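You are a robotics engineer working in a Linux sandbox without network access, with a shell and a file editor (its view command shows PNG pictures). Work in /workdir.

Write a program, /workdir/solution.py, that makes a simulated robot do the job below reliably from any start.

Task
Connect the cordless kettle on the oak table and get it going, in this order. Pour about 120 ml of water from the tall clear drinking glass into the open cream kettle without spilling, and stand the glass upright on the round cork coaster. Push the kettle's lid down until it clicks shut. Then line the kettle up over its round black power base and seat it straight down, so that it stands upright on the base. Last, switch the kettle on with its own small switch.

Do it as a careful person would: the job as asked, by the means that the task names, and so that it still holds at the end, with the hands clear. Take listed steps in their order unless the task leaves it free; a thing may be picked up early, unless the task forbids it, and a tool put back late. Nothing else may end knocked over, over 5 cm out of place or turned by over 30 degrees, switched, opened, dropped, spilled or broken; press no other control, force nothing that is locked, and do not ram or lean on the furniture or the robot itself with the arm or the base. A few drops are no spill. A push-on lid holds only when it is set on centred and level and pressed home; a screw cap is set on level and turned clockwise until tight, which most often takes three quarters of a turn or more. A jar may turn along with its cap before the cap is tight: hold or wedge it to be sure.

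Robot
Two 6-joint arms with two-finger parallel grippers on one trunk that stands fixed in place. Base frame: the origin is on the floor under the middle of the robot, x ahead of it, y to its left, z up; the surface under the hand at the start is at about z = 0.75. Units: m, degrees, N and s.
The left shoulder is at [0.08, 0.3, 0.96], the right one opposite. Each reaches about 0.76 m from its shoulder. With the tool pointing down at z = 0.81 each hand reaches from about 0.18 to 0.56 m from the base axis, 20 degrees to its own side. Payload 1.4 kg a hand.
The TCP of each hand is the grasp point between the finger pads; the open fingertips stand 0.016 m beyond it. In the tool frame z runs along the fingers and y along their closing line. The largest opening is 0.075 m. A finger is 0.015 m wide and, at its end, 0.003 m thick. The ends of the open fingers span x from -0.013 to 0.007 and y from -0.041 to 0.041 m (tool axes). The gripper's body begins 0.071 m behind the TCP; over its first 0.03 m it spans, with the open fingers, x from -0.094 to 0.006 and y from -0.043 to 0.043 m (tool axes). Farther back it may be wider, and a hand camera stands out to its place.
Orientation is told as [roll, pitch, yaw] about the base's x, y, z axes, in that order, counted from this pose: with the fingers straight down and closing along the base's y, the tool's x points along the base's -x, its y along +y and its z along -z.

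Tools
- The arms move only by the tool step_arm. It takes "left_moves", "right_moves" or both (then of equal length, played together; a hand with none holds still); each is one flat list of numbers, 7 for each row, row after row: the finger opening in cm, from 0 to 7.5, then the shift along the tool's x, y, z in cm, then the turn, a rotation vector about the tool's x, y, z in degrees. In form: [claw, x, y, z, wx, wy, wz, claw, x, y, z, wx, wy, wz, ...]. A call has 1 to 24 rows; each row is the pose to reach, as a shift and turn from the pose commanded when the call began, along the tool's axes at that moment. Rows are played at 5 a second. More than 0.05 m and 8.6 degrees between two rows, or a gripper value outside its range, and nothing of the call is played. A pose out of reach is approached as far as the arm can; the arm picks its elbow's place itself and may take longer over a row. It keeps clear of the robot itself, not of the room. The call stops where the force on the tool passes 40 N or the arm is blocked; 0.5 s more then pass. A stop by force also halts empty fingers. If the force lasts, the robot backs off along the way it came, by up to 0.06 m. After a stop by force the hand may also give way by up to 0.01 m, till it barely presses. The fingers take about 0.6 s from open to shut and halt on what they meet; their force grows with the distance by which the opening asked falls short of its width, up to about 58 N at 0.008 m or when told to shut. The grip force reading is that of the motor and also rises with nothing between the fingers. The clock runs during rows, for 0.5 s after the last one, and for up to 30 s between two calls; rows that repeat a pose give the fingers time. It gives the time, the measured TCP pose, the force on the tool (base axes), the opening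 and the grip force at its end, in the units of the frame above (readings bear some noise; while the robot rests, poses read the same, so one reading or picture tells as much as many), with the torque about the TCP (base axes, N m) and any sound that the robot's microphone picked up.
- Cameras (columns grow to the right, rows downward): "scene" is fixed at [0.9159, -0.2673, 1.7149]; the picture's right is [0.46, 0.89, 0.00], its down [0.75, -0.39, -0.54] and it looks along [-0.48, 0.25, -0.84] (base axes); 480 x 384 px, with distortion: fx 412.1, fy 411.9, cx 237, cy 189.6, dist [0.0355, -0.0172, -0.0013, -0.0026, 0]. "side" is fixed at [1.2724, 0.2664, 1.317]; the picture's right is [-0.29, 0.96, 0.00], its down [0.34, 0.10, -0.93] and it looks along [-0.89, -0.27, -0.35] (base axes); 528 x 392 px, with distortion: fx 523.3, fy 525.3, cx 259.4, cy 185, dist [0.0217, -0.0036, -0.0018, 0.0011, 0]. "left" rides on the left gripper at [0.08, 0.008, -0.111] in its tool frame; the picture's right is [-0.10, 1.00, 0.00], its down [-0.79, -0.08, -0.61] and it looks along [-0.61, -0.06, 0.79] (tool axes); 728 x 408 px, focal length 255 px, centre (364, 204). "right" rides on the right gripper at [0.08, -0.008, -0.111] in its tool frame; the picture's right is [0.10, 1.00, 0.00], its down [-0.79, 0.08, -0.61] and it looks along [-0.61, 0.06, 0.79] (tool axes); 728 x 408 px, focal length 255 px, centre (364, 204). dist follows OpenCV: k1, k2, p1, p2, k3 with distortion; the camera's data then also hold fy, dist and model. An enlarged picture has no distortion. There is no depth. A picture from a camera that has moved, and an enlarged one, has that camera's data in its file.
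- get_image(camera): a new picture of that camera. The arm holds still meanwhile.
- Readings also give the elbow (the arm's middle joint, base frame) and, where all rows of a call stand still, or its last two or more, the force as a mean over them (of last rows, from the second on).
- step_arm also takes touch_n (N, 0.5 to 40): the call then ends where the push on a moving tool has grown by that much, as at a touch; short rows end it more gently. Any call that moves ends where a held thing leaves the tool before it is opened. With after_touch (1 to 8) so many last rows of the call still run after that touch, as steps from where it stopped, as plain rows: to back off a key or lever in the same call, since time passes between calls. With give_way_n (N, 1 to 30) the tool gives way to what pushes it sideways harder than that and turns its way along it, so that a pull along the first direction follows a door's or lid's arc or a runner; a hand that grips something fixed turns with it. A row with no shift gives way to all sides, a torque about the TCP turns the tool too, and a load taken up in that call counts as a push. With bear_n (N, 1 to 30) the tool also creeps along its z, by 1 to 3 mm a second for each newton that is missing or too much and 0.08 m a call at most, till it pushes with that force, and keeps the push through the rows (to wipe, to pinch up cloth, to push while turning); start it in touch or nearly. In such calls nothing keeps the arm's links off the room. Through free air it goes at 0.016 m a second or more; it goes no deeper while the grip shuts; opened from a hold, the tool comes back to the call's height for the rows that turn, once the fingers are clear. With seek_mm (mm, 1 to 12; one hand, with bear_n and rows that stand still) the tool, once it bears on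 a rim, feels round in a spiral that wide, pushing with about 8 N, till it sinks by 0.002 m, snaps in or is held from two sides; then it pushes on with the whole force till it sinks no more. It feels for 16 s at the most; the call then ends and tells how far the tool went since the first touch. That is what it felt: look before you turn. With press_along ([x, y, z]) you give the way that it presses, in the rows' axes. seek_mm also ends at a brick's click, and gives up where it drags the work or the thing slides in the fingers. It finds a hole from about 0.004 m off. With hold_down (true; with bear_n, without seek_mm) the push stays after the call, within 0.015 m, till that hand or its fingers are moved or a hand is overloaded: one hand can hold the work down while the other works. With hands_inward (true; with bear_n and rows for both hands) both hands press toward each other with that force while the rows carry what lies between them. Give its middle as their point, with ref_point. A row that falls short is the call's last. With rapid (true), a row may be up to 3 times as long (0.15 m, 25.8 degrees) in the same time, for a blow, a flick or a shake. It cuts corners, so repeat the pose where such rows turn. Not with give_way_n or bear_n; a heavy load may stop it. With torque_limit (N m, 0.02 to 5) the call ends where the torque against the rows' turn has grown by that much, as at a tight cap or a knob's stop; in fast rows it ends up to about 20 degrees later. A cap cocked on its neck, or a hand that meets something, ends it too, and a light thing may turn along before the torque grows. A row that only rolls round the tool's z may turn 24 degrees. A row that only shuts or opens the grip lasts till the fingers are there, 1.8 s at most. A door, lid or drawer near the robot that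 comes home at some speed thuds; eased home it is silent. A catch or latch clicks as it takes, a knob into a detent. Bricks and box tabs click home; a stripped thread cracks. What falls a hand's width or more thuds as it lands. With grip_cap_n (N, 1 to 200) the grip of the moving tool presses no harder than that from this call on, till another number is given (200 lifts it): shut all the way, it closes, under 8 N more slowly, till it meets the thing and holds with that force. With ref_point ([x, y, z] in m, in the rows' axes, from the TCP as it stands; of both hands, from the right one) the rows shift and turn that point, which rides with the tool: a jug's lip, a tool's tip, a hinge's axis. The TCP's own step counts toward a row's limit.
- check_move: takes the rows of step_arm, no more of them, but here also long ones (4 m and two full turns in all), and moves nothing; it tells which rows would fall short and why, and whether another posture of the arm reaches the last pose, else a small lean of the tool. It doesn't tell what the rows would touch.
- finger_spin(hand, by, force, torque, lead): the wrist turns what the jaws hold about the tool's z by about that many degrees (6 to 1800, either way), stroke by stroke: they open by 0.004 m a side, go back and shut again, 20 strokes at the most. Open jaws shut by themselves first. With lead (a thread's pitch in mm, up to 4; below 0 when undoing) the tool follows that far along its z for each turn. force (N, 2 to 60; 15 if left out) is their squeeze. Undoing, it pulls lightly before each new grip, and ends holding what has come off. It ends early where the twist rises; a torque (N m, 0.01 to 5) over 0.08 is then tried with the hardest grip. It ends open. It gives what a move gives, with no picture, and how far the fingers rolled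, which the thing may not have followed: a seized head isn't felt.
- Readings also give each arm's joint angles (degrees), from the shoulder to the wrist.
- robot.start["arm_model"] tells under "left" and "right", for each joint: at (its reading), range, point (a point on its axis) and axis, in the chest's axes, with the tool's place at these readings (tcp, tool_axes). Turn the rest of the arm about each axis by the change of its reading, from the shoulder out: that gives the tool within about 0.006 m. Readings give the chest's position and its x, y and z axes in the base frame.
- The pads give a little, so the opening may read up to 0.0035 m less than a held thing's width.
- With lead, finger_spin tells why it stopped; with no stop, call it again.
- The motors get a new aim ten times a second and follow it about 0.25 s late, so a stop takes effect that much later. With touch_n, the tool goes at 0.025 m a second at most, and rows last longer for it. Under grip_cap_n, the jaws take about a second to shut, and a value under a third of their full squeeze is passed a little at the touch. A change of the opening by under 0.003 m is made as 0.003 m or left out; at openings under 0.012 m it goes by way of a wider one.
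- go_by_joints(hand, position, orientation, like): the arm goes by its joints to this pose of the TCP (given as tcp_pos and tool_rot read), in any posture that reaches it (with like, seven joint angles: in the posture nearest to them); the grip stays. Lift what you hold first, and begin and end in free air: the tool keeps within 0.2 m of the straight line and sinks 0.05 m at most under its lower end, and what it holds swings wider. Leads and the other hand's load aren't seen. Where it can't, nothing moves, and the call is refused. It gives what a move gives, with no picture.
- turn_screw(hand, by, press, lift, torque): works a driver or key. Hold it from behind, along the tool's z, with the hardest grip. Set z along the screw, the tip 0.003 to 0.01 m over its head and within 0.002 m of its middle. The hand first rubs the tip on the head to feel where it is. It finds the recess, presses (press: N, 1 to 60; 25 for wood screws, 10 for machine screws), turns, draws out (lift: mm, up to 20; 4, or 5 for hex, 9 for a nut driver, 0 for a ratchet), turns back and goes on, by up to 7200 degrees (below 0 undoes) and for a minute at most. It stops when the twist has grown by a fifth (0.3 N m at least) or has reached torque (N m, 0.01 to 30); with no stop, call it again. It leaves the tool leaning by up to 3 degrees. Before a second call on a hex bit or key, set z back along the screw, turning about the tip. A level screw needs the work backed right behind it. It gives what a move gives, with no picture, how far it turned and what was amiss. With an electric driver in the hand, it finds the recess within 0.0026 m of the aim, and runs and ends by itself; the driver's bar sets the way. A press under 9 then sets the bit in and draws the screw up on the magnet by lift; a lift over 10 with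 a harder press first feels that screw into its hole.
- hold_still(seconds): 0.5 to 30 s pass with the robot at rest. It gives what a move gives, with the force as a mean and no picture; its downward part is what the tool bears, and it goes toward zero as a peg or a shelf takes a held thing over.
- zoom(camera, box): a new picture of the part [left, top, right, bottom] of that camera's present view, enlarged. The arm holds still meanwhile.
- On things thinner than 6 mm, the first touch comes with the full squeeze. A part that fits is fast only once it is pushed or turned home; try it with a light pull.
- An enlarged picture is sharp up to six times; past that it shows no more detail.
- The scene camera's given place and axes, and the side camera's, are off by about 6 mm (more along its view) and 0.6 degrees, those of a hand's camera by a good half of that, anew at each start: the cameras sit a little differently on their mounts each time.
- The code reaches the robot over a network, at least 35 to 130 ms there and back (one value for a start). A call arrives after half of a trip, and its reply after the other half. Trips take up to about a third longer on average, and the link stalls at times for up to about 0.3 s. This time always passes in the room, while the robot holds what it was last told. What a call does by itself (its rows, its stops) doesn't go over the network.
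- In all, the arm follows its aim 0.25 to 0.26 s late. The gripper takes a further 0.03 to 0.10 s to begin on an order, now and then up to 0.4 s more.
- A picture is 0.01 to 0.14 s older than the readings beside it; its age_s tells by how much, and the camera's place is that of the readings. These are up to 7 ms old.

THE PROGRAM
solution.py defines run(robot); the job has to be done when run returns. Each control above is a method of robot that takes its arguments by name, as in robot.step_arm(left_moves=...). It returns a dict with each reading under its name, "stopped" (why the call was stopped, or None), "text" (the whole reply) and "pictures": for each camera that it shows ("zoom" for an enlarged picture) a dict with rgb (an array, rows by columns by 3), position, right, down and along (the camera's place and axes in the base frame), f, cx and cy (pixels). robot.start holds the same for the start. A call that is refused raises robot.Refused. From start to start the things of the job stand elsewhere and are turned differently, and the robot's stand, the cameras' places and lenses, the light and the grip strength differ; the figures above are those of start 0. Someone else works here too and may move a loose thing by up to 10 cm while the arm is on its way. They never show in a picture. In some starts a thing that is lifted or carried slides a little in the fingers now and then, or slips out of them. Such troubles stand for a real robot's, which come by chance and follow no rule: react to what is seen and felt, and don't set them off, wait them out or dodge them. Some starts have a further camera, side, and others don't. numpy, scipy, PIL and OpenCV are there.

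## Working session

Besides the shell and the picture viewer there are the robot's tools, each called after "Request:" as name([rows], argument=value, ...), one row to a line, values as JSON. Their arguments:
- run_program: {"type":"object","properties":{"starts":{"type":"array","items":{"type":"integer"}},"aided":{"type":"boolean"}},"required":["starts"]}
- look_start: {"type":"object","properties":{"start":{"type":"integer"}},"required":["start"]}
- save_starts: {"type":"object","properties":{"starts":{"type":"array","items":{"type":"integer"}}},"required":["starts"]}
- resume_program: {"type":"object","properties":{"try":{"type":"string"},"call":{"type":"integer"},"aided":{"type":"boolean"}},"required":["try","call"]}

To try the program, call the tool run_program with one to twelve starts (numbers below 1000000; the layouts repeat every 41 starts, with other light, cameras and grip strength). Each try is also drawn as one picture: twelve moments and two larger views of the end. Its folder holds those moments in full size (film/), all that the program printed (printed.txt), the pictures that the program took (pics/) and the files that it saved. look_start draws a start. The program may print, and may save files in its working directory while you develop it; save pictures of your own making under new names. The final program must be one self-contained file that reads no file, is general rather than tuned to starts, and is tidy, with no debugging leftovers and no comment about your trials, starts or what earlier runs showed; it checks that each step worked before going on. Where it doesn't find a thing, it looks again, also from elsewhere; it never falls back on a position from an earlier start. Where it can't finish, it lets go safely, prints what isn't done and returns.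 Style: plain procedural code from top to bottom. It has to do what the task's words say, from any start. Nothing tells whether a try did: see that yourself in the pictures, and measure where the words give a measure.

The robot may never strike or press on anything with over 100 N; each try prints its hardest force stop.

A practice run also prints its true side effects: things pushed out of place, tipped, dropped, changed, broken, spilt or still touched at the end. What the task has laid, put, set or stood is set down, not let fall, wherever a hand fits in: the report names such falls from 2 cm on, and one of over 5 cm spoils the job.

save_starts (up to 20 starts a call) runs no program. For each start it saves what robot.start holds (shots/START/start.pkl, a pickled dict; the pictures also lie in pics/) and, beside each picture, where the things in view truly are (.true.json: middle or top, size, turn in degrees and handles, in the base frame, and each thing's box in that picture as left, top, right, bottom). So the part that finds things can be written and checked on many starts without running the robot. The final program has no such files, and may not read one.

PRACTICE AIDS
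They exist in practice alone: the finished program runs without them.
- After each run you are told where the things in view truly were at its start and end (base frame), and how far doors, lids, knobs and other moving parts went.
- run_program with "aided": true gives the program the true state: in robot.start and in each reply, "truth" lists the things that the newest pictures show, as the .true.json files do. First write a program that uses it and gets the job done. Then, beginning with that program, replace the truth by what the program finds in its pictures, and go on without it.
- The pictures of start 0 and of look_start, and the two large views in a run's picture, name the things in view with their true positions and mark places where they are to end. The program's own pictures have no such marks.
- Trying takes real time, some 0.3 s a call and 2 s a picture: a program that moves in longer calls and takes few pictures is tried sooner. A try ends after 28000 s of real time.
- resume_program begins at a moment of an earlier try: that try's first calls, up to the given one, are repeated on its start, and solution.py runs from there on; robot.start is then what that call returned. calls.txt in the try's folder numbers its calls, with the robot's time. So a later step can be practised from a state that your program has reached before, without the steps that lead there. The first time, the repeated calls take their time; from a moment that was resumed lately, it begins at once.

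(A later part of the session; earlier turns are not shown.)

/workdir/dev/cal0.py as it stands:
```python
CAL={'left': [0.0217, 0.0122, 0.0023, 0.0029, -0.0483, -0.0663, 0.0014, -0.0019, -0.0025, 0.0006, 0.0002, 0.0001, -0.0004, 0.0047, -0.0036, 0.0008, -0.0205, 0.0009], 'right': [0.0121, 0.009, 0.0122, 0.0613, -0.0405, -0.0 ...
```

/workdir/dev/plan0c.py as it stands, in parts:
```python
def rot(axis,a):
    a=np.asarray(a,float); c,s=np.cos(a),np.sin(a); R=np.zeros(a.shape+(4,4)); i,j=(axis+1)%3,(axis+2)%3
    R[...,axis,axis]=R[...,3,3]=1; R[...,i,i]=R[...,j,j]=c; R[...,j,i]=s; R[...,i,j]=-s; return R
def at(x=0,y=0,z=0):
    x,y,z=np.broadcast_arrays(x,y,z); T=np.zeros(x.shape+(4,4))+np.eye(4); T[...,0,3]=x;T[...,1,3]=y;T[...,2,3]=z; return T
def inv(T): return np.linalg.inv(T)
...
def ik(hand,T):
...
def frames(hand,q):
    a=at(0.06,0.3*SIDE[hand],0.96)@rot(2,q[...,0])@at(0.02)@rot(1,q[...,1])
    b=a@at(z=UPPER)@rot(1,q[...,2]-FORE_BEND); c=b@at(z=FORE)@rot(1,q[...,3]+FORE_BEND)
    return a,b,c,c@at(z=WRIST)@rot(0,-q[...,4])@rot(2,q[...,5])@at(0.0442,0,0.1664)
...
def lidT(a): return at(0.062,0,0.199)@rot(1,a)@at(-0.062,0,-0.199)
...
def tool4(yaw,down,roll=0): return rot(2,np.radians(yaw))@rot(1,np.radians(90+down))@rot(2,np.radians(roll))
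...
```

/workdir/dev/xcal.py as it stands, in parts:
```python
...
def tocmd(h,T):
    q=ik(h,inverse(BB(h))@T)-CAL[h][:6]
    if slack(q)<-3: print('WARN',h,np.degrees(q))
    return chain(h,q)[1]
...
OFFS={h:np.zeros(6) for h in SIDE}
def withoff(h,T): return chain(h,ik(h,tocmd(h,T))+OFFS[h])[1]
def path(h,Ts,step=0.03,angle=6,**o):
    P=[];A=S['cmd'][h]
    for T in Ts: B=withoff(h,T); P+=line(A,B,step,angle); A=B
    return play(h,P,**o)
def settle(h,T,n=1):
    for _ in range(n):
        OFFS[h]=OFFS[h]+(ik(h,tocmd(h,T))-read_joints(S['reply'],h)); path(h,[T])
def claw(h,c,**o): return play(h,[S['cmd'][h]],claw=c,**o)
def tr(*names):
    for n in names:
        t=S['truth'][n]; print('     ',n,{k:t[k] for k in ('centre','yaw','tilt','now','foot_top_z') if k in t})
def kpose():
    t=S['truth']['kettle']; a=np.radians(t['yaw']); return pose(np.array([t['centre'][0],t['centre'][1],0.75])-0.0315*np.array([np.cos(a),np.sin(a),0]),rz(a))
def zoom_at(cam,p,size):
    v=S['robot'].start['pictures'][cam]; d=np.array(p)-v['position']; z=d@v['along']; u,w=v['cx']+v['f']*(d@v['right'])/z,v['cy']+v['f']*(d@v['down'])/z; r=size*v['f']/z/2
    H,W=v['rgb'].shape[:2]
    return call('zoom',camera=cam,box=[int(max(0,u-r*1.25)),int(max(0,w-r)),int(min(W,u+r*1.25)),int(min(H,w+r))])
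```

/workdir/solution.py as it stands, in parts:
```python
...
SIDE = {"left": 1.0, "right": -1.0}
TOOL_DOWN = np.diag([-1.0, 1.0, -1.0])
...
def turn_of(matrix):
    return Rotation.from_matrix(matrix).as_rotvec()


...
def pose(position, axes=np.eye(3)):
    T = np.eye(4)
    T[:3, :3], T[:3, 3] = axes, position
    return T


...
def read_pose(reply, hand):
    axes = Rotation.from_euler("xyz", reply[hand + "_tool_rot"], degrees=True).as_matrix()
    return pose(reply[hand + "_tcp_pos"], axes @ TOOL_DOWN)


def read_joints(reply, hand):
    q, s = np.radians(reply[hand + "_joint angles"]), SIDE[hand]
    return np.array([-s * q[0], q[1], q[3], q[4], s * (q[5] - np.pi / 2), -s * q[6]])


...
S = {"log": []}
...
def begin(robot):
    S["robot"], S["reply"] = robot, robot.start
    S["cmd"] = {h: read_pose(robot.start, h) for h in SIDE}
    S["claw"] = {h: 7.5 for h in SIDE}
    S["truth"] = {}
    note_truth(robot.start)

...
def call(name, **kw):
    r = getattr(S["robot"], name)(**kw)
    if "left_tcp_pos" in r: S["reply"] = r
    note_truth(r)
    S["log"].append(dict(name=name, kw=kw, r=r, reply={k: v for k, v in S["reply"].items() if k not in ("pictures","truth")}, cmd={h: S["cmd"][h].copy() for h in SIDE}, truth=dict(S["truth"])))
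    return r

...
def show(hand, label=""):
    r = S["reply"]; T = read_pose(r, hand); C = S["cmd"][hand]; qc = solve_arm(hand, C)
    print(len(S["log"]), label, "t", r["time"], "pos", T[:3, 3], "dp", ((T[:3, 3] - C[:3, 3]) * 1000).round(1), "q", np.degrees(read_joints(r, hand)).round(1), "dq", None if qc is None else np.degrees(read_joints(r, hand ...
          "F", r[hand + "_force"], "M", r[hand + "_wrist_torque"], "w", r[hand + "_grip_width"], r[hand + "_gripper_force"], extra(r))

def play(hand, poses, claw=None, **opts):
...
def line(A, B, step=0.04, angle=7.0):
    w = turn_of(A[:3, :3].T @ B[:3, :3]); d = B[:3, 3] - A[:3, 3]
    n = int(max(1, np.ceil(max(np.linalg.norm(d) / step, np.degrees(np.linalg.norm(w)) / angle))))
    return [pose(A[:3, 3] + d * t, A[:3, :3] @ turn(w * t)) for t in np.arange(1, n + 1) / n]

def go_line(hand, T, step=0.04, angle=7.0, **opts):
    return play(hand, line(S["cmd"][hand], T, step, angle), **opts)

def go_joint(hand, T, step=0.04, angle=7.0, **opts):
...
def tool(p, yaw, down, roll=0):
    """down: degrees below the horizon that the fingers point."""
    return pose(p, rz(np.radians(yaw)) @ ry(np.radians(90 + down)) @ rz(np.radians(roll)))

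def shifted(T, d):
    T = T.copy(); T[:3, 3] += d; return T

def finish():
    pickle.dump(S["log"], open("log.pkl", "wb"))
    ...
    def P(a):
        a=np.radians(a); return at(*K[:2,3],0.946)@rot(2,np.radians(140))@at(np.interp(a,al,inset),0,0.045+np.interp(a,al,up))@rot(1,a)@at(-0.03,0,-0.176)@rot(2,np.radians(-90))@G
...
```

```bash
cd /workdir; cat dev/mk.sh; cat > dev/xload.py <<'E'
def jac(h,q):
    T=frames(h,q)[3]; J=np.zeros((6,6))
    for i in range(6):
        d=np.zeros(6); d[i]=1e-5; U=frames(h,q+d)[3]; J[:3,i]=(U[:3,3]-T[:3,3])/1e-5; J[3:,i]=turn_of(U[:3,:3]@T[:3,:3].T)/1e-5
    return J
KP=np.array([80,80,80,10,10,10.])
def sag(h,T,com,W):
    q=ik(h,T); F=np.array([0,0,-W]); return jac(h,q).T@np.r_[F,np.cross(com-T[:3,3],F)]/KP
def resync(h,T):
    e=Rotation.from_matrix(T[:3,:3]@TOOL_DOWN).as_euler('xyz',degrees=True)
    S['cmd'][h]=T; return call('go_by_joints',hand=h,position=[float(v) for v in T[:3,3]],orientation=[float(v) for v in e])
def probe(h,label,poses,**o):
    t0=S['reply']['time']; C=poses[-1]; r=play(h,poses,**o); M=read_pose(r,h)
    print(label,'rows',len(poses),'dt %.1f'%(r['time']-t0),'dp',((M[:3,3]-C[:3,3])*1000).round(1),'dq',np.degrees(read_joints(r,h)-ik(h,C)).round(1),r[h+'_force'],r['stopped']); return r
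E
cat > dev/e3.py <<'E'
def run(robot):
  begin(robot)
  try:
    for h in SIDE: go_line(h,shifted(S['cmd'][h],[0,0,0.1]))
    h='left'; K=kpose()
    for name,T0 in (('down',tool([0.42,0.17,0.79],-20,88)),('slant',tool([0.46,0.15,0.80],-20,45,90))):
        go_joint(h,shifted(T0,[0,0,0.1]),claw=0); go_line(h,T0); show(h,name)
        for d in (0.07,0.08,0.09,0.10,0.11,0.125,0.14):
            B=shifted(T0,[0,0,-d]); r=probe(h,'%s %.3f'%(name,d),line(T0,B,0.02)+[B]*12)
            if r['stopped']:
                go_line(h,shifted(S['cmd'][h],[0,0,0.04])); resync(h,T0); show(h,'re')
                r=probe(h,'  short',line(T0,B,0.045))
                if not r['stopped']:
                    for i in range(3):
                        r=probe(h,'  again',[B])
                        if r['stopped']: break
                if r['stopped']: go_line(h,shifted(S['cmd'][h],[0,0,0.04])); resync(h,T0)
                else: go_line(h,T0)
            else: go_line(h,T0)
        go_line(h,shifted(T0,[-0.03,0.02,0.15]))
    def L(a,d=0): return pose((K@lidT(np.radians(a))@[-0.02,0,0.204+d,1])[:3],(K@tool4(180,40))[:3,:3])@at(z=-0.014)
    go_joint(h,tocmd(h,at(-0.03,0.03,0)@L(82,0.06)),claw=6); settle(h,L(82,0.06))
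    for a in (82,78,74,70,66,60,50):
        path(h,[L(a)],step=0.015); show(h,'lid%d'%a); tr('kettle lid')
    path(h,[L(0,0.08)]); OFFS[h]=np.zeros(6)
    # drag closer
    g=at(0.108,0,0.15)@tool4(180,65); K=kpose(); T=K@g
    path(h,[T@at(z=-0.08)],claw=5); path(h,[T@at(z=-0.05)]); settle(h,T@at(z=-0.05)); path(h,[T],step=0.015); claw(h,0); show(h,'grip'); tr('kettle')
    K2=at(0.5,0.06,0.75)@rot(2,np.radians(150))
    path(h,[K2@g],step=0.01,angle=2); show(h,'drag'); tr('kettle'); print(kpose()[:3,3]); claw(h,5); show(h,'open'); tr('kettle'); path(h,[K2@g@at(z=-0.07)])
    g=at(0.119,0,0.156)@tool4(180,82); K=kpose(); T=K@g; OFFS[h]=np.zeros(6); print(np.degrees(ik(h,T)))
    path(h,[T@at(z=-0.06)]); settle(h,T@at(z=-0.06)); path(h,[T],step=0.015); claw(h,0); show(h,'grip'); tr('kettle'); zoom_at('side',[*K[:2,3],0.9],0.35); call('get_image',camera=h)
    com=(K@[0.01,0,0.09,1])[:3]; s=sag(h,T,com,1.0); print('sag per N',np.degrees(s))
    for W in (3,6,8,10,12,14):
        OFFS[h]=-s*W; r=path(h,[at(z=0.015)@T],step=0.01); show(h,'W%d'%W); tr('kettle')
        if r['stopped'] or S['truth']['kettle']['foot_top_z'][0]>0.756: break
    if not r['stopped']:
      for z in (0.04,0.06,0.04):
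        r=path(h,[at(z=z)@T],step=0.005); show(h,'z%.2f'%z); tr('kettle')
        if r['stopped']: break
    zoom_at('side',[*K[:2,3],0.9],0.35); call('get_image',camera=h)
    if not r['stopped']:
      r=call('hold_still',seconds=3); show(h,'held'); tr('kettle')
      for i in range(2): settle(h,at(z=0.04)@T); show(h,'settle'); tr('kettle')
      b=S['truth']['kettle base_top']['top']; K3=at(b[0],b[1],0.767)@rot(2,np.radians(185))
      Ts=[at(z=0.025)@A@g for A in line(at(z=0.017)@K,K3,0.015,3)]; W0=OFFS[h]+s*W; P=[]
      for A in Ts: OFFS[h]=W0-sag(h,A,(A@inv(g)@[0.01,0,0.09,1])[:3],W); P.append(withoff(h,A))
      r=play(h,P); show(h,'over'); tr('kettle')
      for i in range(2): settle(h,Ts[-1]); show(h,'settle'); tr('kettle')
      print(b,kpose()[:3,3]); zoom_at('side',[b[0],b[1],0.9],0.35); call('get_image',camera=h)
      path(h,[at(z=-0.005)@K3@g],step=0.005); show(h,'down'); tr('kettle'); O=OFFS[h].copy()
      for f in (0.66,0.33,0): OFFS[h]=O*f; path(h,[K3@g],step=0.005,angle=1); show(h,'unload'); tr('kettle')
      claw(h,5); show(h,'open'); tr('kettle'); print(b,kpose()[:3,3]); path(h,[K3@g@at(z=-0.07)])
  finally: finish()
E
dev/mk.sh plan0c.py cal0.py xcal.py xload.py e3.py; python3 -c "import ast;ast.parse(open('solution.py').read())"
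```

```text
#!/bin/bash
cd /workdir/dev; cat kin.py xmove.py "$@" > ../solution.py
```

Request:
run_program(starts=[0], aided=true)

```text
start 0: the program ran to its end; ended at 160 s after 133 calls; force stops 20, the hardest at 48 N; side effects: kettle tipped; kettle base was pushed out of place; kettle is still touched; picture: runs/006_start0/film.png
truly, at the start (base frame, m): tall glass middle [0.517, -0.22, 0.838], turned -179.0 degrees; kettle middle [0.548, -0.017, 0.848], turned 136.0 degrees; coaster middle [0.619, -0.216, 0.753], turned 92.0 degrees; kettle lid middle [0.532, -0.002, 1.006], turned to 81.8 degrees (shut 0.0, open 82.0); kettle base top [0.431, 0.361, 0.767], turned -53.0 degrees; kettle switch middle [0.598, 0.069, 0.772], turned to 0.0 degrees (shut 0.0, open 14.0); sugar bowl lid middle [0.43, -0.36, 0.826], turned 90.0 degrees; sugar bowl middle [0.43, -0.36, 0.782], turned 90.0 degrees; kettle base middle [0.431, 0.361, 0.761], turned -53.0 degrees; kettle base cord middle [0.451, 0.4, 0.79]; kettle plug middle [0.42, 0.508, 0.89], turned 0.0 degrees; water jug middle [0.45, -0.6, 0.855], turned 120.0 degrees; upholstery button middle [0.675, -0.39, 0.758], turned 90.0 degrees; iron plug middle [0.67, 0.508, 0.89], turned 0.0 degrees; lid middle [0.71, -0.6, 0.839], turned 90.0 degrees; dial middle [0.6, -0.68, 0.798], turned to 0.0 degrees (shut 0.0, open 355.0)
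truly, at the end (base frame, m): tall glass middle [0.517, -0.22, 0.838], turned -179.0 degrees; kettle middle [0.265, 0.283, 0.804], turned 126.0 degrees; coaster middle [0.619, -0.216, 0.753], turned 92.0 degrees; kettle lid middle [0.209, 0.263, 0.89], turned to -0.0 degrees (shut 0.0, open 82.0); kettle base top [0.41, 0.421, 0.767], turned -82.0 degrees; kettle switch middle [0.355, 0.368, 0.785], turned to -0.0 degrees (shut 0.0, open 14.0); sugar bowl lid middle [0.43, -0.36, 0.826], turned 90.0 degrees; sugar bowl middle [0.43, -0.36, 0.782], turned 90.0 degrees; kettle plug middle [0.42, 0.508, 0.89], turned 0.0 degrees; kettle base cord middle [0.419, 0.429, 0.785]; kettle base middle [0.41, 0.421, 0.761], turned -82.0 degrees; water jug middle [0.45, -0.6, 0.855], turned 120.0 degrees; upholstery button middle [0.675, -0.39, 0.758], turned 90.0 degrees; iron plug middle [0.67, 0.508, 0.89], turned 0.0 degrees; upholstery button middle [0.72, -0.45, 0.758], turned 90.0 degrees
truly, parts that move: kettle lid turns from 0 (shut) to 82 (open) degrees: 81.8 at the start, -0 to 81.8 on the way, -0 at the end; kettle switch turns from 0 (shut) to 14 (open) degrees: 0 at the start, 0 to 0 on the way, -0 at the end; dial turns from 0 (shut) to 355 (open) degrees: 0 at the start, 0 to 0 on the way, 0 at the end; iron heat dial turns from 0 (shut) to 270 (open) degrees: 0 at the start, 0 to 0 on the way, 0 at the end
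 [0.3202 0.3395 0.9489] dp [ 15.4 -43.7 -13.7] q [  8.7  -0.1 110.9  60.5  -2.6   9.3] dq [ -2.3   1.4   0.9  -2.5 -12.9   2.5] F [2.8, -6.9, -6.6] M [-0.79, -0.12, -0.79] w 0.0248 58.2 ['stops so far: 20, the hardest at 48 N']
      kettle {'centre': [0.385, 0.299, 0.876], 'yaw': 171.0, 'tilt': 24, 'foot_top_z': [0.736, 1.015]}
125 settle t 150.5 pos [0.3171 0.348  0.9525] dp [ 18.5 -46.4 -14.5] q [  8.6  -0.4 110.4  61.5   0.8   8.1] dq [ -2.2   1.1   0.7  -2.6 -14.3   2.1] F [3.8, -7.1, -4.3] M [-0.94, -0.09, -0.89] w 0.0257 58.0 ['stops so far: 20, the hardest at 48 N']
      kettle {'centre': [0.38, 0.303, 0.878], 'yaw': 169.0, 'tilt': 26, 'foot_top_z': [0.736, 1.02]}
[0.431, 0.361, 0.767] [0.4109 0.297  0.75  ]
128 down t 152.7 pos [0.3167 0.3491 0.9504] dp [ 17.1 -45.6  13.5] q [  8.7  -2.5 113.   58.8   1.3   8.2] dq [ -2.2  -2.1  -2.5   1.6 -13.8   2.2] F [3.2, -8.1, 14.4] M [-0.69, -0.12, -0.95] w 0.0257 58.6 ['stops so far: 20, the hardest at 48 N']
      kettle {'centre': [0.378, 0.304, 0.878], 'yaw': 169.0, 'tilt': 26, 'foot_top_z': [0.737, 1.019]}
129 unload t 154.2 pos [0.3175 0.3482 0.9498] dp [ 12.5 -32.   14.3] q [  8.3  -2.4 113.   58.6   1.4   8.5] dq [-1.8 -2.3 -1.9  1.1 -9.3  1.6] F [-1.6, -6.9, 9.5] M [-0.29, -0.06, -0.72] w 0.0257 57.6 ['stops so far: 20, the hardest at 48 N']
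      kettle {'centre': [0.379, 0.303, 0.877], 'yaw': 168.0, 'tilt': 26, 'foot_top_z': [0.736, 1.018]}
130 unload t 155.8 pos [0.3184 0.3467 0.9493] dp [  8.5 -19.2  19.4] q [  7.9  -2.3 113.   58.4   1.3   8.9] dq [-1.4 -2.6 -2.2  1.7 -5.2  1.2] F [-2.8, -4.3, 13.1] M [-0.16, -0.34, -0.54] w 0.0257 58.3 ['stops so far: 20, the hardest at 48 N']
      kettle {'centre': [0.378, 0.303, 0.877], 'yaw': 168.0, 'tilt': 25, 'foot_top_z': [0.736, 1.018]}
131 unload t 157.4 pos [0.3186 0.3451 0.9487] dp [ 4.2 -6.2 23.5] q [  8.   -2.3 113.1  58.3   0.4   9.7] dq [-0.5 -3.1 -2.4  2.5 -1.9  1.1] F [-4.0, -1.6, 15.6] M [-0.2, -0.86, -0.28] w 0.0257 57.5 ['stops so far: 20, the hardest at 48 N']
      kettle {'centre': [0.378, 0.302, 0.876], 'yaw': 168.0, 'tilt': 25, 'foot_top_z': [0.736, 1.017]}
132 open t 158.4 pos [0.308  0.3417 0.9328] dp [-6.4 -9.6  7.6] q [  8.2  -0.1 114.7  58.9  -0.4   9.2] dq [-0.3 -0.9 -0.8  3.1 -2.7  0.6] F [-1.5, -1.6, 7.8] M [-0.09, -0.5, -0.22] w 0.0498 1.5 ['stops so far: 20, the hardest at 48 N']
      kettle {'centre': [0.364, 0.296, 0.87], 'yaw': 163.0, 'tilt': 18, 'foot_top_z': [0.74, 1.001]}
[0.431, 0.361, 0.767] [0.3941 0.2868 0.75  ]
```

```bash
cd /workdir; cut -c1-260 runs/006_start0/printed.txt | head -130
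```

```text
4 down t 5.2 pos [0.424  0.1697 0.7955] dp [ 4.  -0.3  5.5] q [-19.7  41.9  90.   45.3   0.    0.1] dq [ 0.2 -0.6 -0.4  0.2  0.  -0. ] F [-2.3, 0.6, 3.1] M [0.01, 0.06, 0.03] w 0.0 39.3 []
down 0.070 rows 16 dt 3.8 dp [ 4.5 -0.7 43.7] dq [ 0.2 -5.3 -1.8  6.8  0.  -0. ] [-5.2, 2.0, 20.9] None
down 0.080 rows 16 dt 1.1 dp [ 7.4 -1.2 56.8] dq [ 0.2 -7.6 -1.3  7.4  0.  -0. ] [4.2, -1.7, -0.5] stopped in row 4 (left hand): the force on the tool passed its limit at 40 N (the readings are from after the stop); the commanded pose is now the measured one
9 re t 12.9 pos [0.4238 0.1689 0.7956] dp [ 3.8 -1.1  5.6] q [-19.8  41.7  90.2  45.1   0.    0.1] dq [ 0.1 -0.8 -0.2  0.   0.  -0. ] F [0.2, 0.0, 1.7] M [0.0, 0.06, -0.01] w 0.0 0.1 ['stops so far: 1, the hardest at 40 N']
  short rows 2 dt 1.0 dp [ 4.1 -1.  53.2] dq [ 0.1 -6.8 -1.6  8.   0.  -0.1] [-5.5, 2.3, 25.2] None
  again rows 1 dt 0.8 dp [ 3.9 -1.1 53.1] dq [ 0.1 -6.8 -1.8  8.2  0.  -0.1] [-5.4, 2.0, 25.2] None
  again rows 1 dt 0.8 dp [ 3.9 -1.1 53.1] dq [ 0.1 -6.7 -1.8  8.2  0.  -0.1] [-5.5, 2.2, 24.5] None
  again rows 1 dt 0.8 dp [ 3.9 -1.1 53.1] dq [ 0.1 -6.7 -1.8  8.2  0.  -0.1] [-5.9, 2.3, 25.1] None
down 0.090 rows 17 dt 4.0 dp [ 5.1 -1.1 62.7] dq [ 0.2 -8.  -1.9  9.6 -0.1 -0.1] [-3.9, 1.8, 29.3] None
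down 0.100 rows 17 dt 4.0 dp [ 5.  -2.  68.5] dq [ 0.1 -8.1 -3.3 12.1 -0.1 -0.1] [-4.1, 2.0, 32.4] None
down 0.110 rows 18 dt 1.2 dp [ 5.2 -1.3 86.4] dq [  0.1 -12.3  -0.3  11.3  -0.1  -0. ] [0.5, -0.2, 0.5] stopped in row 4 (left hand): the force on the tool passed its limit at 40 N (the readings are from after the stop); the commanded pose is now the measured 
21 re t 30.6 pos [0.424  0.1693 0.7965] dp [ 4.  -0.7  6.5] q [-19.7  41.7  90.1  45.3  -0.1   0.1] dq [ 0.2 -0.8 -0.3  0.2 -0.1 -0. ] F [0.1, 1.7, 2.6] M [0.03, 0.02, -0.01] w 0.0 0.1 ['stops so far: 2, the hardest at 40 N']
  short rows 3 dt 1.2 dp [ 2.8  0.4 78. ] dq [ 0.3 -9.3 -3.3 14.3 -0.1 -0. ] [-5.6, 2.6, 35.6] None
  again rows 1 dt 0.8 dp [ 2.6  0.2 77.9] dq [ 0.2 -9.3 -3.3 14.3 -0.2 -0. ] [-5.4, 1.7, 36.3] None
  again rows 1 dt 0.8 dp [ 2.6  0.2 77.9] dq [ 0.3 -9.3 -3.3 14.3 -0.2 -0. ] [-5.9, 2.8, 36.3] None
  again rows 1 dt 0.8 dp [ 2.6  0.2 77.9] dq [ 0.3 -9.3 -3.3 14.3 -0.2 -0. ] [-6.8, 1.2, 35.4] None
down 0.125 rows 19 dt 2.1 dp [ -6.8   2.3 100.7] dq [  0.2 -12.4  -2.9  19.2  -0.3  -0. ] [-0.5, 1.6, 3.9] stopped in row 8 (left hand): the force on the tool passed its limit at 44 N (the readings are from after the stop); the commanded pose is now the measur
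29 re t 39.3 pos [0.4197 0.1704 0.7863] dp [-0.3  0.4 -3.7] q [-19.7  43.4  89.9  45.4  -0.2   0.1] dq [ 0.2  0.9 -0.5  0.3 -0.2 -0. ] F [5.0, -1.8, -1.3] M [0.01, 0.06, -0.01] w 0.0 0.0 ['stops so far: 3, the hardest at 44 N']
  short rows 3 dt 1.4 dp [-10.4   3.8 100.8] dq [  0.2 -12.8  -2.1  19.2  -0.3  -0. ] [-0.2, 0.8, 7.0] stopped in row 3 (left hand): the force on the tool passed its limit at 44 N (the readings are from after the stop); the commanded pose is now the measured o
down 0.140 rows 20 dt 2.1 dp [ -9.6   3.5 115.6] dq [  0.2 -14.7  -2.4  21.9  -0.4  -0. ] [0.1, -0.1, 3.4] stopped in row 8 (left hand): the force on the tool passed its limit at 47 N (the readings are from after the stop); the commanded pose is now the measur
35 re t 46.5 pos [0.4192 0.1709 0.786 ] dp [-0.8  0.9 -4. ] q [-19.7  43.4  90.   45.4  -0.3   0.1] dq [ 0.2  0.9 -0.4  0.3 -0.3 -0. ] F [4.9, -2.3, 1.2] M [0.03, 0.06, 0.02] w 0.0 0.0 ['stops so far: 5, the hardest at 47 N']
  short rows 4 dt 1.4 dp [ -9.7   3.3 116.3] dq [  0.2 -15.   -1.9  21.5  -0.4  -0. ] [0.2, 0.6, 0.9] stopped in row 4 (left hand): the force on the tool passed its limit at 48 N (the readings are from after the stop); the commanded pose is now the measured on
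41 slant t 56.0 pos [0.4624 0.1482 0.803 ] dp [ 2.4 -1.8  3. ] q [-28.9  27.7 137.8 -30.8   6.1  83.3] dq [-0.  -0.2 -0.2 -0.2 -0.2 -0.4] F [0.2, 1.0, 5.0] M [-0.01, 0.15, -0.05] w 0.0 0.0 ['stops so far: 6, the hardest at 48 N']
slant 0.070 rows 16 dt 1.5 dp [ 2.9 -1.6 37.9] dq [-0.2 -8.1  1.9  4.2  0.7 -0.1] [0.2, -0.7, -1.1] stopped in row 5 (left hand): the force on the tool passed its limit at 40 N (the readings are from after the stop); the commanded pose is now the measured one
44 re t 59.3 pos [0.4592 0.1498 0.7996] dp [-0.8 -0.2 -0.4] q [-29.1  28.1 138.3 -31.3   6.7  83.6] dq [-0.2  0.2  0.3 -0.7  0.4 -0.1] F [-0.1, -0.3, 1.5] M [0.04, 0.01, 0.0] w 0.0 0.1 ['stops so far: 7, the hardest at 48 N']
  short rows 2 dt 1.2 dp [ 4.6 -5.  38. ] dq [-1.3 -6.7  1.7  1.7  2.9  0.1] [-0.4, -0.5, -0.1] stopped in row 2 (left hand): the force on the tool passed its limit at 40 N (the readings are from after the stop); the commanded pose is now the measured one
slant 0.080 rows 16 dt 1.4 dp [ 3.1 -2.5 48.2] dq [ -0.8 -10.1   2.6   5.1   1.9   0.4] [1.4, -0.1, -3.5] stopped in row 5 (left hand): the force on the tool passed its limit at 40 N (the readings are from after the stop); the commanded pose is now the measure
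50 re t 65.5 pos [0.4576 0.1504 0.7967] dp [-2.4  0.4 -3.3] q [-29.   28.3 138.3 -30.7   6.4  83.9] dq [-0.1  0.4  0.3 -0.1  0.1  0.2] F [-2.0, 2.1, -0.1] M [0.05, 0.0, 0.0] w 0.0 0.2 ['stops so far: 9, the hardest at 48 N']
  short rows 2 dt 1.1 dp [ 3.5 -3.  47.9] dq [ -0.7 -10.    2.6   5.1   1.7   0.7] [-0.4, -0.1, 0.4] stopped in row 2 (left hand): the force on the tool passed its limit at 41 N (the readings are from after the stop); the commanded pose is now the measured one
slant 0.090 rows 17 dt 1.4 dp [ 1.6 -2.2 57.9] dq [ -0.6 -13.    3.6   7.5   1.3   0.5] [-0.2, -0.9, 0.0] stopped in row 5 (left hand): the force on the tool passed its limit at 40 N (the readings are from after the stop); the commanded pose is now the measure
56 re t 71.6 pos [0.4578 0.1499 0.7986] dp [-2.2 -0.1 -1.4] q [-29.2  28.1 138.6 -31.3   6.7  84. ] dq [-0.3  0.2  0.6 -0.7  0.4  0.3] F [-2.1, 0.9, -1.0] M [0.02, -0.08, 0.05] w 0.0 0.1 ['stops so far: 11, the hardest at 48 N']
  short rows 2 dt 1.1 dp [ 2.9 -3.7 57.8] dq [ -1.1 -12.1   3.6   5.7   2.4   0.4] [0.6, -0.1, -1.3] stopped in row 2 (left hand): the force on the tool passed its limit at 43 N (the readings are from after the stop); the commanded pose is now the measured one
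slant 0.100 rows 17 dt 1.2 dp [-1.7 -0.4 68.3] dq [ -0.2 -17.    4.4  12.3   0.2   0.3] [0.4, 0.5, -1.3] stopped in row 4 (left hand): the force on the tool passed its limit at 40 N (the readings are from after the stop); the commanded pose is now the measured
62 re t 77.5 pos [0.4587 0.1501 0.8023] dp [-1.3  0.1  2.3] q [-29.   27.2 138.2 -29.9   6.4  84. ] dq [-0.1 -0.7  0.2  0.7  0.1  0.3] F [-3.1, 2.1, 2.2] M [0.02, 0.02, 0.0] w 0.0 0.0 ['stops so far: 13, the hardest at 48 N']
  short rows 3 dt 1.1 dp [-1.6  0.2 68.4] dq [ -0.2 -16.9   4.4  12.5   0.5   0.4] [0.3, -1.3, -1.4] stopped in row 3 (left hand): the force on the tool passed its limit at 40 N (the readings are from after the stop); the commanded pose is now the measured one
slant 0.110 rows 18 dt 1.2 dp [-2.3  0.  78.3] dq [ -0.3 -19.6   5.2  14.4   0.5   0.5] [0.0, 0.2, -0.6] stopped in row 4 (left hand): the force on the tool passed its limit at 40 N (the readings are from after the stop); the commanded pose is now the measured
68 re t 83.4 pos [0.4603 0.1491 0.8031] dp [ 0.3 -0.9  3.1] q [-29.   27.4 138.1 -30.6   6.5  83.8] dq [-0.1 -0.5  0.1 -0.   0.2  0.1] F [0.2, -0.3, 3.9] M [0.09, 0.1, -0.03] w 0.0 0.0 ['stops so far: 15, the hardest at 48 N']
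  short rows 3 dt 1.1 dp [ 1.  -2.2 77.9] dq [ -0.7 -18.2   5.2  11.3   1.5   0.3] [-2.6, 1.2, 0.9] stopped in row 3 (left hand): the force on the tool passed its limit at 40 N (the readings are from after the stop); the commanded pose is now the measured one
slant 0.125 rows 19 dt 1.3 dp [-0.8 -1.  93.3] dq [ -0.3 -22.8   6.8  15.5   0.5   0.3] [0.8, 0.0, -2.6] stopped in row 4 (left hand): the force on the tool passed its limit at 40 N (the readings are from after the stop); the commanded pose is now the measured
74 re t 89.5 pos [0.4591 0.1492 0.8037] dp [-0.9 -0.8  3.7] q [-29.1  27.1 138.2 -30.1   6.4  84.1] dq [-0.2 -0.8  0.2  0.5  0.1  0.4] F [-3.0, 0.6, 2.5] M [0.04, 0.0, -0.04] w 0.0 0.1 ['stops so far: 17, the hardest at 48 N']
  short rows 3 dt 1.2 dp [-0.5 -1.2 93.3] dq [ -0.4 -22.9   6.6  16.    0.6   0.5] [0.7, 0.2, -2.5] stopped in row 3 (left hand): the force on the tool passed its limit at 40 N (the readings are from after the stop); the commanded pose is now the measured one
slant 0.140 rows 20 dt 1.3 dp [ -0.4   0.2 108.2] dq [ -0.2 -26.6   8.5  17.5   0.5   0.1] [-0.4, -0.4, -0.9] stopped in row 4 (left hand): the force on the tool passed its limit at 40 N (the readings are from after the stop); the commanded pose is now the mea
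80 re t 95.5 pos [0.4594 0.1504 0.8031] dp [-0.6  0.4  3.1] q [-28.9  27.2 138.4 -30.6   6.4  83.8] dq [-0.  -0.7  0.4 -0.   0.1  0.1] F [-2.6, 0.4, 1.7] M [0.05, -0.01, 0.0] w 0.0 0.0 ['stops so far: 19, the hardest at 48 N']
  short rows 4 dt 1.2 dp [ -0.2  -0.8 107.9] dq [ -0.6 -25.8   9.   15.1   1.2   0.3] [-0.3, -0.4, 0.9] stopped in row 3 (left hand): the force on the tool passed its limit at 40 N (the readings are from after the stop); the commanded pose is now the measured 
87 lid82 t 105.2 pos [ 0.5453 -0.0308  1.0288] dp [-0.1  1.3  5.1] q [-33.   38.5  53.8  37.8  -7.6  11.1] dq [ 0.1 -0.7  0.4 -0.3 -0.2  0.3] F [-9.6, 7.5, -5.3] M [-0.04, -0.05, -0.01] w 0.0601 0.0 ['heard: click', 'stops so far: 20, the hardest at 48 N']
      kettle lid {'centre': [0.568, -0.037, 0.949], 'now': -0.0}
88 lid78 t 106.0 pos [ 0.5481 -0.0344  1.0273] dp [-0.5  1.6  5.2] q [-33.1  39.9  51.9  38.3  -7.5  11. ] dq [ 0.2 -0.8  0.7 -0.5 -0.3  0.3] F [-6.4, 4.5, -3.1] M [-0.03, -0.08, -0.03] w 0.0601 0.1 ['stops so far: 20, the hardest at 48 N']
      kettle lid {'centre': [0.568, -0.037, 0.949], 'now': -0.0}
89 lid74 t 106.8 pos [ 0.5512 -0.0388  1.0252] dp [-0.5  1.   5.1] q [-33.4  41.4  49.7  39.   -7.3  10.9] dq [ 0.  -0.8  0.6 -0.3 -0.2  0.3] F [-9.4, 6.8, -4.9] M [-0.01, -0.08, -0.06] w 0.0601 0.1 ['stops so far: 20, the hardest at 48 N']
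      kettle lid {'centre': [0.568, -0.037, 0.949], 'now': -0.0}
90 lid70 t 107.6 pos [ 0.5544 -0.0423  1.0221] dp [-0.4  1.2  4.4] q [-33.5  42.9  47.8  39.4  -7.2  10.8] dq [ 0.1 -0.9  0.8 -0.5 -0.2  0.3] F [-6.8, 5.3, -3.5] M [-0.01, -0.05, -0.06] w 0.0601 0.1 ['stops so far: 20, the hardest at 48 N']
      kettle lid {'centre': [0.568, -0.037, 0.949], 'now': -0.0}
91 lid66 t 108.4 pos [ 0.5572 -0.046   1.0195] dp [-0.6  1.1  4.5] q [-33.6  44.4  45.8  39.8  -7.1  10.7] dq [ 0.2 -0.9  0.8 -0.6 -0.2  0.3] F [-8.2, 6.2, -4.3] M [-0.05, -0.07, -0.08] w 0.0601 0.1 ['stops so far: 20, the hardest at 48 N']
      kettle lid {'centre': [0.568, -0.037, 0.949], 'now': -0.0}
92 lid60 t 109.2 pos [ 0.5623 -0.0514  1.0149] dp [0.2 1.  4.6] q [-33.8  47.   42.4  40.7  -7.   10.6] dq [ 0.2 -0.5  0.2 -0.3 -0.3  0.4] F [-11.5, 8.5, -5.2] M [-0.01, -0.06, -0.07] w 0.0601 0.0 ['stops so far: 20, the hardest at 48 N']
      kettle lid {'centre': [0.568, -0.037, 0.949], 'now': -0.0}
93 lid50 t 110.0 pos [ 0.5697 -0.0599  1.0049] dp [1.1 0.6 4. ] q [-34.1  51.1  37.3  41.8  -6.8  10.4] dq [ 0.2  0.1 -0.7  0.2 -0.3  0.4] F [-9.9, 7.2, -4.1] M [-0.03, -0.09, -0.04] w 0.0601 0.1 ['stops so far: 20, the hardest at 48 N']
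      kettle lid {'centre': [0.568, -0.037, 0.949], 'now': -0.0}
WARN left [-33.1711  58.9434  13.6282  57.959   -6.9246  11.1564]
99 grip t 116.8 pos [0.4946 0.0319 0.897 ] dp [-0.3  1.   3.8] q [-31.8  43.2  64.7  48.3  -3.7  15.8] dq [ 0.3 -0.6  0.3  0.1 -0.6  0.3] F [-10.2, 6.6, -0.5] M [-0.28, -0.29, -0.06] w 0.0211 57.6 ['stops so far: 20, the hardest at 48 N']
      kettle {'centre': [0.549, -0.017, 0.848], 'yaw': 136.0, 'tilt': 0, 'foot_top_z': [0.75, 0.946]}
100 drag t 119.8 pos [0.4198 0.0958 0.8951] dp [ 10.6 -15.6  -0.6] q [-30.3  18.5 104.2  29.9   0.3   5.3] dq [-0.6  1.  -0.3 -4.1 -1.6  0.3] F [6.2, -5.4, -3.3] M [-0.02, 0.08, -0.09] w 0.0211 58.0 ['stops so far: 20, the hardest at 48 N']
      kettle {'centre': [0.484, 0.054, 0.85], 'yaw': 148.0, 'tilt': 3, 'foot_top_z': [0.745, 0.955]}
[0.5107 0.0373 0.75  ]
101 open t 120.8 pos [0.4118 0.1058 0.8923] dp [ 2.6 -5.6 -3.4] q [-30.   18.3 104.3  32.8   1.3   5.2] dq [-0.3  0.8 -0.2 -1.2 -0.6  0.2] F [4.2, -4.1, -0.9] M [-0.12, -0.07, -0.06] w 0.0502 0.1 ['stops so far: 20, the hardest at 48 N']
      kettle {'centre': [0.489, 0.05, 0.848], 'yaw': 148.0, 'tilt': 0, 'foot_top_z': [0.75, 0.946]}
[-29.9563  34.2803  75.8366  61.8881  -0.2844   2.0239]
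106 grip t 126.7 pos [0.4203 0.0897 0.9113] dp [ 2.  -0.1  5.9] q [-31.7  35.7  72.4  63.6   2.1   5.4] dq [ 0.1 -0.5 -0.5  0.4 -0.1 -0. ] F [-4.0, 3.1, 0.1] M [-0.11, -0.09, -0.04] w 0.0231 58.5 ['stops so far: 20, the hardest at 48 N']
      kettle {'centre': [0.488, 0.05, 0.848], 'yaw': 148.0, 'tilt': 0, 'foot_top_z': [0.75, 0.946]}
sag per N [ 0.      0.3567  0.2502  0.5651  0.0179 -0.    ]
109 W3 t 128.1 pos [0.4246 0.0893 0.917 ] dp [ -2.6   3.2 -16.7] q [-31.4  35.6  71.2  63.9   2.    5.5] dq [ 0.1  1.6  1.2 -0.6  0.2  0. ] F [-8.4, 5.4, -9.6] M [0.08, -0.05, 0.02] w 0.0231 57.8 ['stops so far: 20, the hardest at 48 N']
      kettle {'centre': [0.491, 0.048, 0.85], 'yaw': 148.0, 'tilt': 1, 'foot_top_z': [0.75, 0.951]}
110 W6 t 129.3 pos [0.4296 0.0864 0.9239] dp [ -6.6   6.1 -21.3] q [-31.4  35.5  69.8  64.    2.    5.5] dq [0.1 2.5 0.6 1.2 0.2 0. ] F [7.5, -4.9, -5.0] M [0.14, 0.07, 0.01] w 0.0231 57.4 ['stops so far: 20, the hardest at 48 N']
      kettle {'centre': [0.493, 0.047, 0.854], 'yaw': 148.0, 'tilt': 3, 'foot_top_z': [0.75, 0.958]}
111 W8 t 130.3 pos [0.4295 0.0851 0.9242] dp [-12.6   8.5 -29.1] q [-31.5  35.5  69.8  64.    2.    5.5] dq [0.  3.3 1.1 2.3 0.2 0. ] F [-0.1, -0.3, -7.6] M [0.13, 0.12, 0.01] w 0.0231 58.0 ['stops so far: 20, the hardest at 48 N']
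      kettle {'centre': [0.494, 0.047, 0.854], 'yaw': 148.0, 'tilt': 3, 'foot_top_z': [0.75, 0.958]}
112 W10 t 131.3 pos [0.4372 0.0811 0.9336] dp [-10.7   8.1 -28.2] q [-31.5  34.5  69.4  62.5   2.    5.4] dq [ 0.   3.   1.2  2.   0.3 -0.1] F [2.2, -1.2, -7.2] M [0.1, 0.08, 0.01] w 0.0231 58.2 ['stops so far: 20, the hardest at 48 N']
      kettle {'centre': [0.498, 0.044, 0.859], 'yaw': 148.0, 'tilt': 6, 'foot_top_z': [0.749, 0.968]}
113 W12 t 132.3 pos [0.4451 0.0754 0.9432] dp [ -8.3   5.9 -27.4] q [-31.5  33.5  69.   60.7   1.9   5.4] dq [ 0.   2.7  1.3  1.3  0.2 -0.1] F [4.7, -3.4, -5.3] M [0.1, 0.03, 0.03] w 0.0231 58.1 ['stops so far: 20, the hardest at 48 N']
      kettle {'centre': [0.503, 0.041, 0.864], 'yaw': 148.0, 'tilt': 9, 'foot_top_z': [0.749, 0.978]}
114 W14 t 133.2 pos [0.447  0.0742 0.9452] dp [-11.8   8.2 -34.6] q [-31.5  33.3  69.   60.2   1.8   5.4] dq [ 0.   3.2  1.8  1.9  0.2 -0.1] F [2.7, -2.1, -7.8] M [0.14, 0.13, 0.01] w 0.0231 58.0 ['stops so far: 20, the hardest at 48 N']
      kettle {'centre': [0.504, 0.04, 0.865], 'yaw': 148.0, 'tilt': 10, 'foot_top_z': [0.749, 0.98]}
115 z0.04 t 134.9 pos [0.4373 0.0804 0.9648] dp [-18.5  12.2 -39.7] q [-31.4  33.3  64.2  67.3   1.8   5.4] dq [ 0.1  3.1  2.9  3.3  0.2 -0.1] F [-6.6, 3.9, -15.4] M [0.41, 0.42, 0.03] w 0.0231 58.1 ['stops so far: 20, the hardest at 48 N']
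      kettle {'centre': [0.485, 0.051, 0.875], 'yaw': 148.0, 'tilt': 17, 'foot_top_z': [0.748, 1.002]}
116 z0.06 t 136.3 pos [0.433  0.0842 0.9856] dp [-20.4  14.2 -38.5] q [-31.3  33.5  59.1  73.    1.8   5.5] dq [ 0.1  2.6  3.4  4.   0.2 -0. ] F [-5.9, 3.2, -13.4] M [0.4, 0.4, 0.03] w 0.0231 58.2 ['stops so far: 20, the hardest at 48 N']
      kettle {'centre': [0.477, 0.056, 0.893], 'yaw': 148.0, 'tilt': 20, 'foot_top_z': [0.763, 1.023]}
117 z0.04 t 137.8 pos [0.4339 0.0831 0.972 ] dp [-21.9  14.9 -32.5] q [-31.4  33.3  62.5  69.8   1.8   5.4] dq [ 0.1  3.1  1.2  5.8  0.2 -0.1] F [5.2, -3.5, -3.2] M [0.27, 0.39, 0.01] w 0.0231 57.7 ['stops so far: 20, the hardest at 48 N']
      kettle {'centre': [0.477, 0.056, 0.879], 'yaw': 148.0, 'tilt': 21, 'foot_top_z': [0.748, 1.01]}
120 held t 141.5 pos [0.4338 0.0831 0.972 ] dp [-22.   14.9 -32.5] q [-31.4  33.3  62.6  69.7   1.8   5.4] dq [ 0.1  3.1  1.3  5.7  0.2 -0.1] F [4.9, -3.4, -3.0] M [0.31, 0.39, 0.04] w 0.0231 58.1 ['stops so far: 20, the hardest at 48 N']
      kettle {'centre': [0.477, 0.056, 0.879], 'yaw': 148.0, 'tilt': 21, 'foot_top_z': [0.748, 1.01]}
121 settle t 142.5 pos [0.4332 0.0834 0.9706] dp [-8.9  7.  -6.3] q [-31.4  33.2  63.1  69.5   1.8   5.6] dq [ 0.2  1.1 -0.5  3.2  0.1 -0. ] F [7.8, -4.6, 3.9] M [-0.06, -0.05, 0.03] w 0.0231 57.8 ['stops so far: 20, the hardest at 48 N']
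      kettle {'centre': [0.477, 0.057, 0.879], 'yaw': 147.0, 'tilt': 21, 'foot_top_z': [0.748, 1.01]}
122 settle t 143.5 pos [0.4308 0.0834 0.9687] dp [ 3.2 -1.4 15.4] q [-31.5  32.8  64.1  69.1   1.8   5.6] dq [ 0.1 -1.3 -1.2  0.4 -0.   0.1] F [2.4, -0.9, 8.1] M [-0.31, -0.47, -0.01] w 0.0231 58.0 ['stops so far: 20, the hardest at 48 N']
      kettle {'centre': [0.476, 0.057, 0.878], 'yaw': 147.0, 'tilt': 20, 'foot_top_z': [0.748, 1.009]}
123 over t 148.7 pos [0.3319 0.3175 0.9361] dp [  6.  -33.2  -9.7] q [  5.8   1.8 111.9  57.   -6.3  10.4] dq [-2.5  1.4  0.7 -1.4 -8.   1.8] F [9.9, -8.4, -4.3] M [-0.29, 0.23, -0.7] w 0.0234 57.8 ['stops so far: 20, the hardest at 48 N']
      kettle {'centre': [0.406, 0.287, 0.868], 'yaw': 173.0, 'tilt': 15, 'foot_top_z': [0.744, 0.992]}
124 settle t 149.7 pos [0.3202 0.3395 0.9489] dp [ 15.4 -43.7 -13.7] q [  8.7  -0.1 110.9  60.5  -2.6   9.3] dq [ -2.3   1.4   0.9  -2.5 -12.9   2.5] F [2.8, -6.9, -6.6] M [-0.79, -0.12, -0.79] w 0.0248 58.2 ['stops so far: 20, the hardest at 48 N']
      kettle {'centre': [0.385, 0.299, 0.876], 'yaw': 171.0, 'tilt': 24, 'foot_top_z': [0.736, 1.015]}
125 settle t 150.5 pos [0.3171 0.348  0.9525] dp [ 18.5 -46.4 -14.5] q [  8.6  -0.4 110.4  61.5   0.8   8.1] dq [ -2.2   1.1   0.7  -2.6 -14.3   2.1] F [3.8, -7.1, -4.3] M [-0.94, -0.09, -0.89] w 0.0257 58.0 ['stops so far: 20, the hardest at 48 N']
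      kettle {'centre': [0.38, 0.303, 0.878], 'yaw': 169.0, 'tilt': 26, 'foot_top_z': [0.736, 1.02]}
[0.431, 0.361, 0.767] [0.4109 0.297  0.75  ]
128 down t 152.7 pos [0.3167 0.3491 0.9504] dp [ 17.1 -45.6  13.5] q [  8.7  -2.5 113.   58.8   1.3   8.2] dq [ -2.2  -2.1  -2.5   1.6 -13.8   2.2] F [3.2, -8.1, 14.4] M [-0.69, -0.12, -0.95] w 0.0257 58.6 ['stops so far: 20, the hardest at 48 N']
      kettle {'centre': [0.378, 0.304, 0.878], 'yaw': 169.0, 'tilt': 26, 'foot_top_z': [0.737, 1.019]}
129 unload t 154.2 pos [0.3175 0.3482 0.9498] dp [ 12.5 -32.   14.3] q [  8.3  -2.4 113.   58.6   1.4   8.5] dq [-1.8 -2.3 -1.9  1.1 -9.3  1.6] F [-1.6, -6.9, 9.5] M [-0.29, -0.06, -0.72] w 0.0257 57.6 ['stops so far: 20, the hardest at 48 N']
      kettle {'centre': [0.379, 0.303, 0.877], 'yaw': 168.0, 'tilt': 26, 'foot_top_z': [0.736, 1.018]}
130 unload t 155.8 pos [0.3184 0.3467 0.9493] dp [  8.5 -19.2  19.4] q [  7.9  -2.3 113.   58.4   1.3   8.9] dq [-1.4 -2.6 -2.2  1.7 -5.2  1.2] F [-2.8, -4.3, 13.1] M [-0.16, -0.34, -0.54] w 0.0257 58.3 ['stops so far: 20, the hardest at 48 N']
      kettle {'centre': [0.378, 0.303, 0.877], 'yaw': 168.0, 'tilt': 25, 'foot_top_z': [0.736, 1.018]}
131 unload t 157.4 pos [0.3186 0.3451 0.9487] dp [ 4.2 -6.2 23.5] q [  8.   -2.3 113.1  58.3   0.4   9.7] dq [-0.5 -3.1 -2.4  2.5 -1.9  1.1] F [-4.0, -1.6, 15.6] M [-0.2, -0.86, -0.28] w 0.0257 57.5 ['stops so far: 20, the hardest at 48 N']
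      kettle {'centre': [0.378, 0.302, 0.876], 'yaw': 168.0, 'tilt': 25, 'foot_top_z': [0.736, 1.017]}
132 open t 158.4 pos [0.308  0.3417 0.9328] dp [-6.4 -9.6  7.6] q [  8.2  -0.1 114.7  58.9  -0.4   9.2] dq [-0.3 -0.9 -0.8  3.1 -2.7  0.6] F [-1.5, -1.6, 7.8] M [-0.09, -0.5, -0.22] w 0.0498 1.5 ['stops so far: 20, the hardest at 48 N']
      kettle {'centre': [0.364, 0.296, 0.87], 'yaw': 163.0, 'tilt': 18, 'foot_top_z': [0.74, 1.001]}
[0.431, 0.361, 0.767] [0.3941 0.2868 0.75  ]
```

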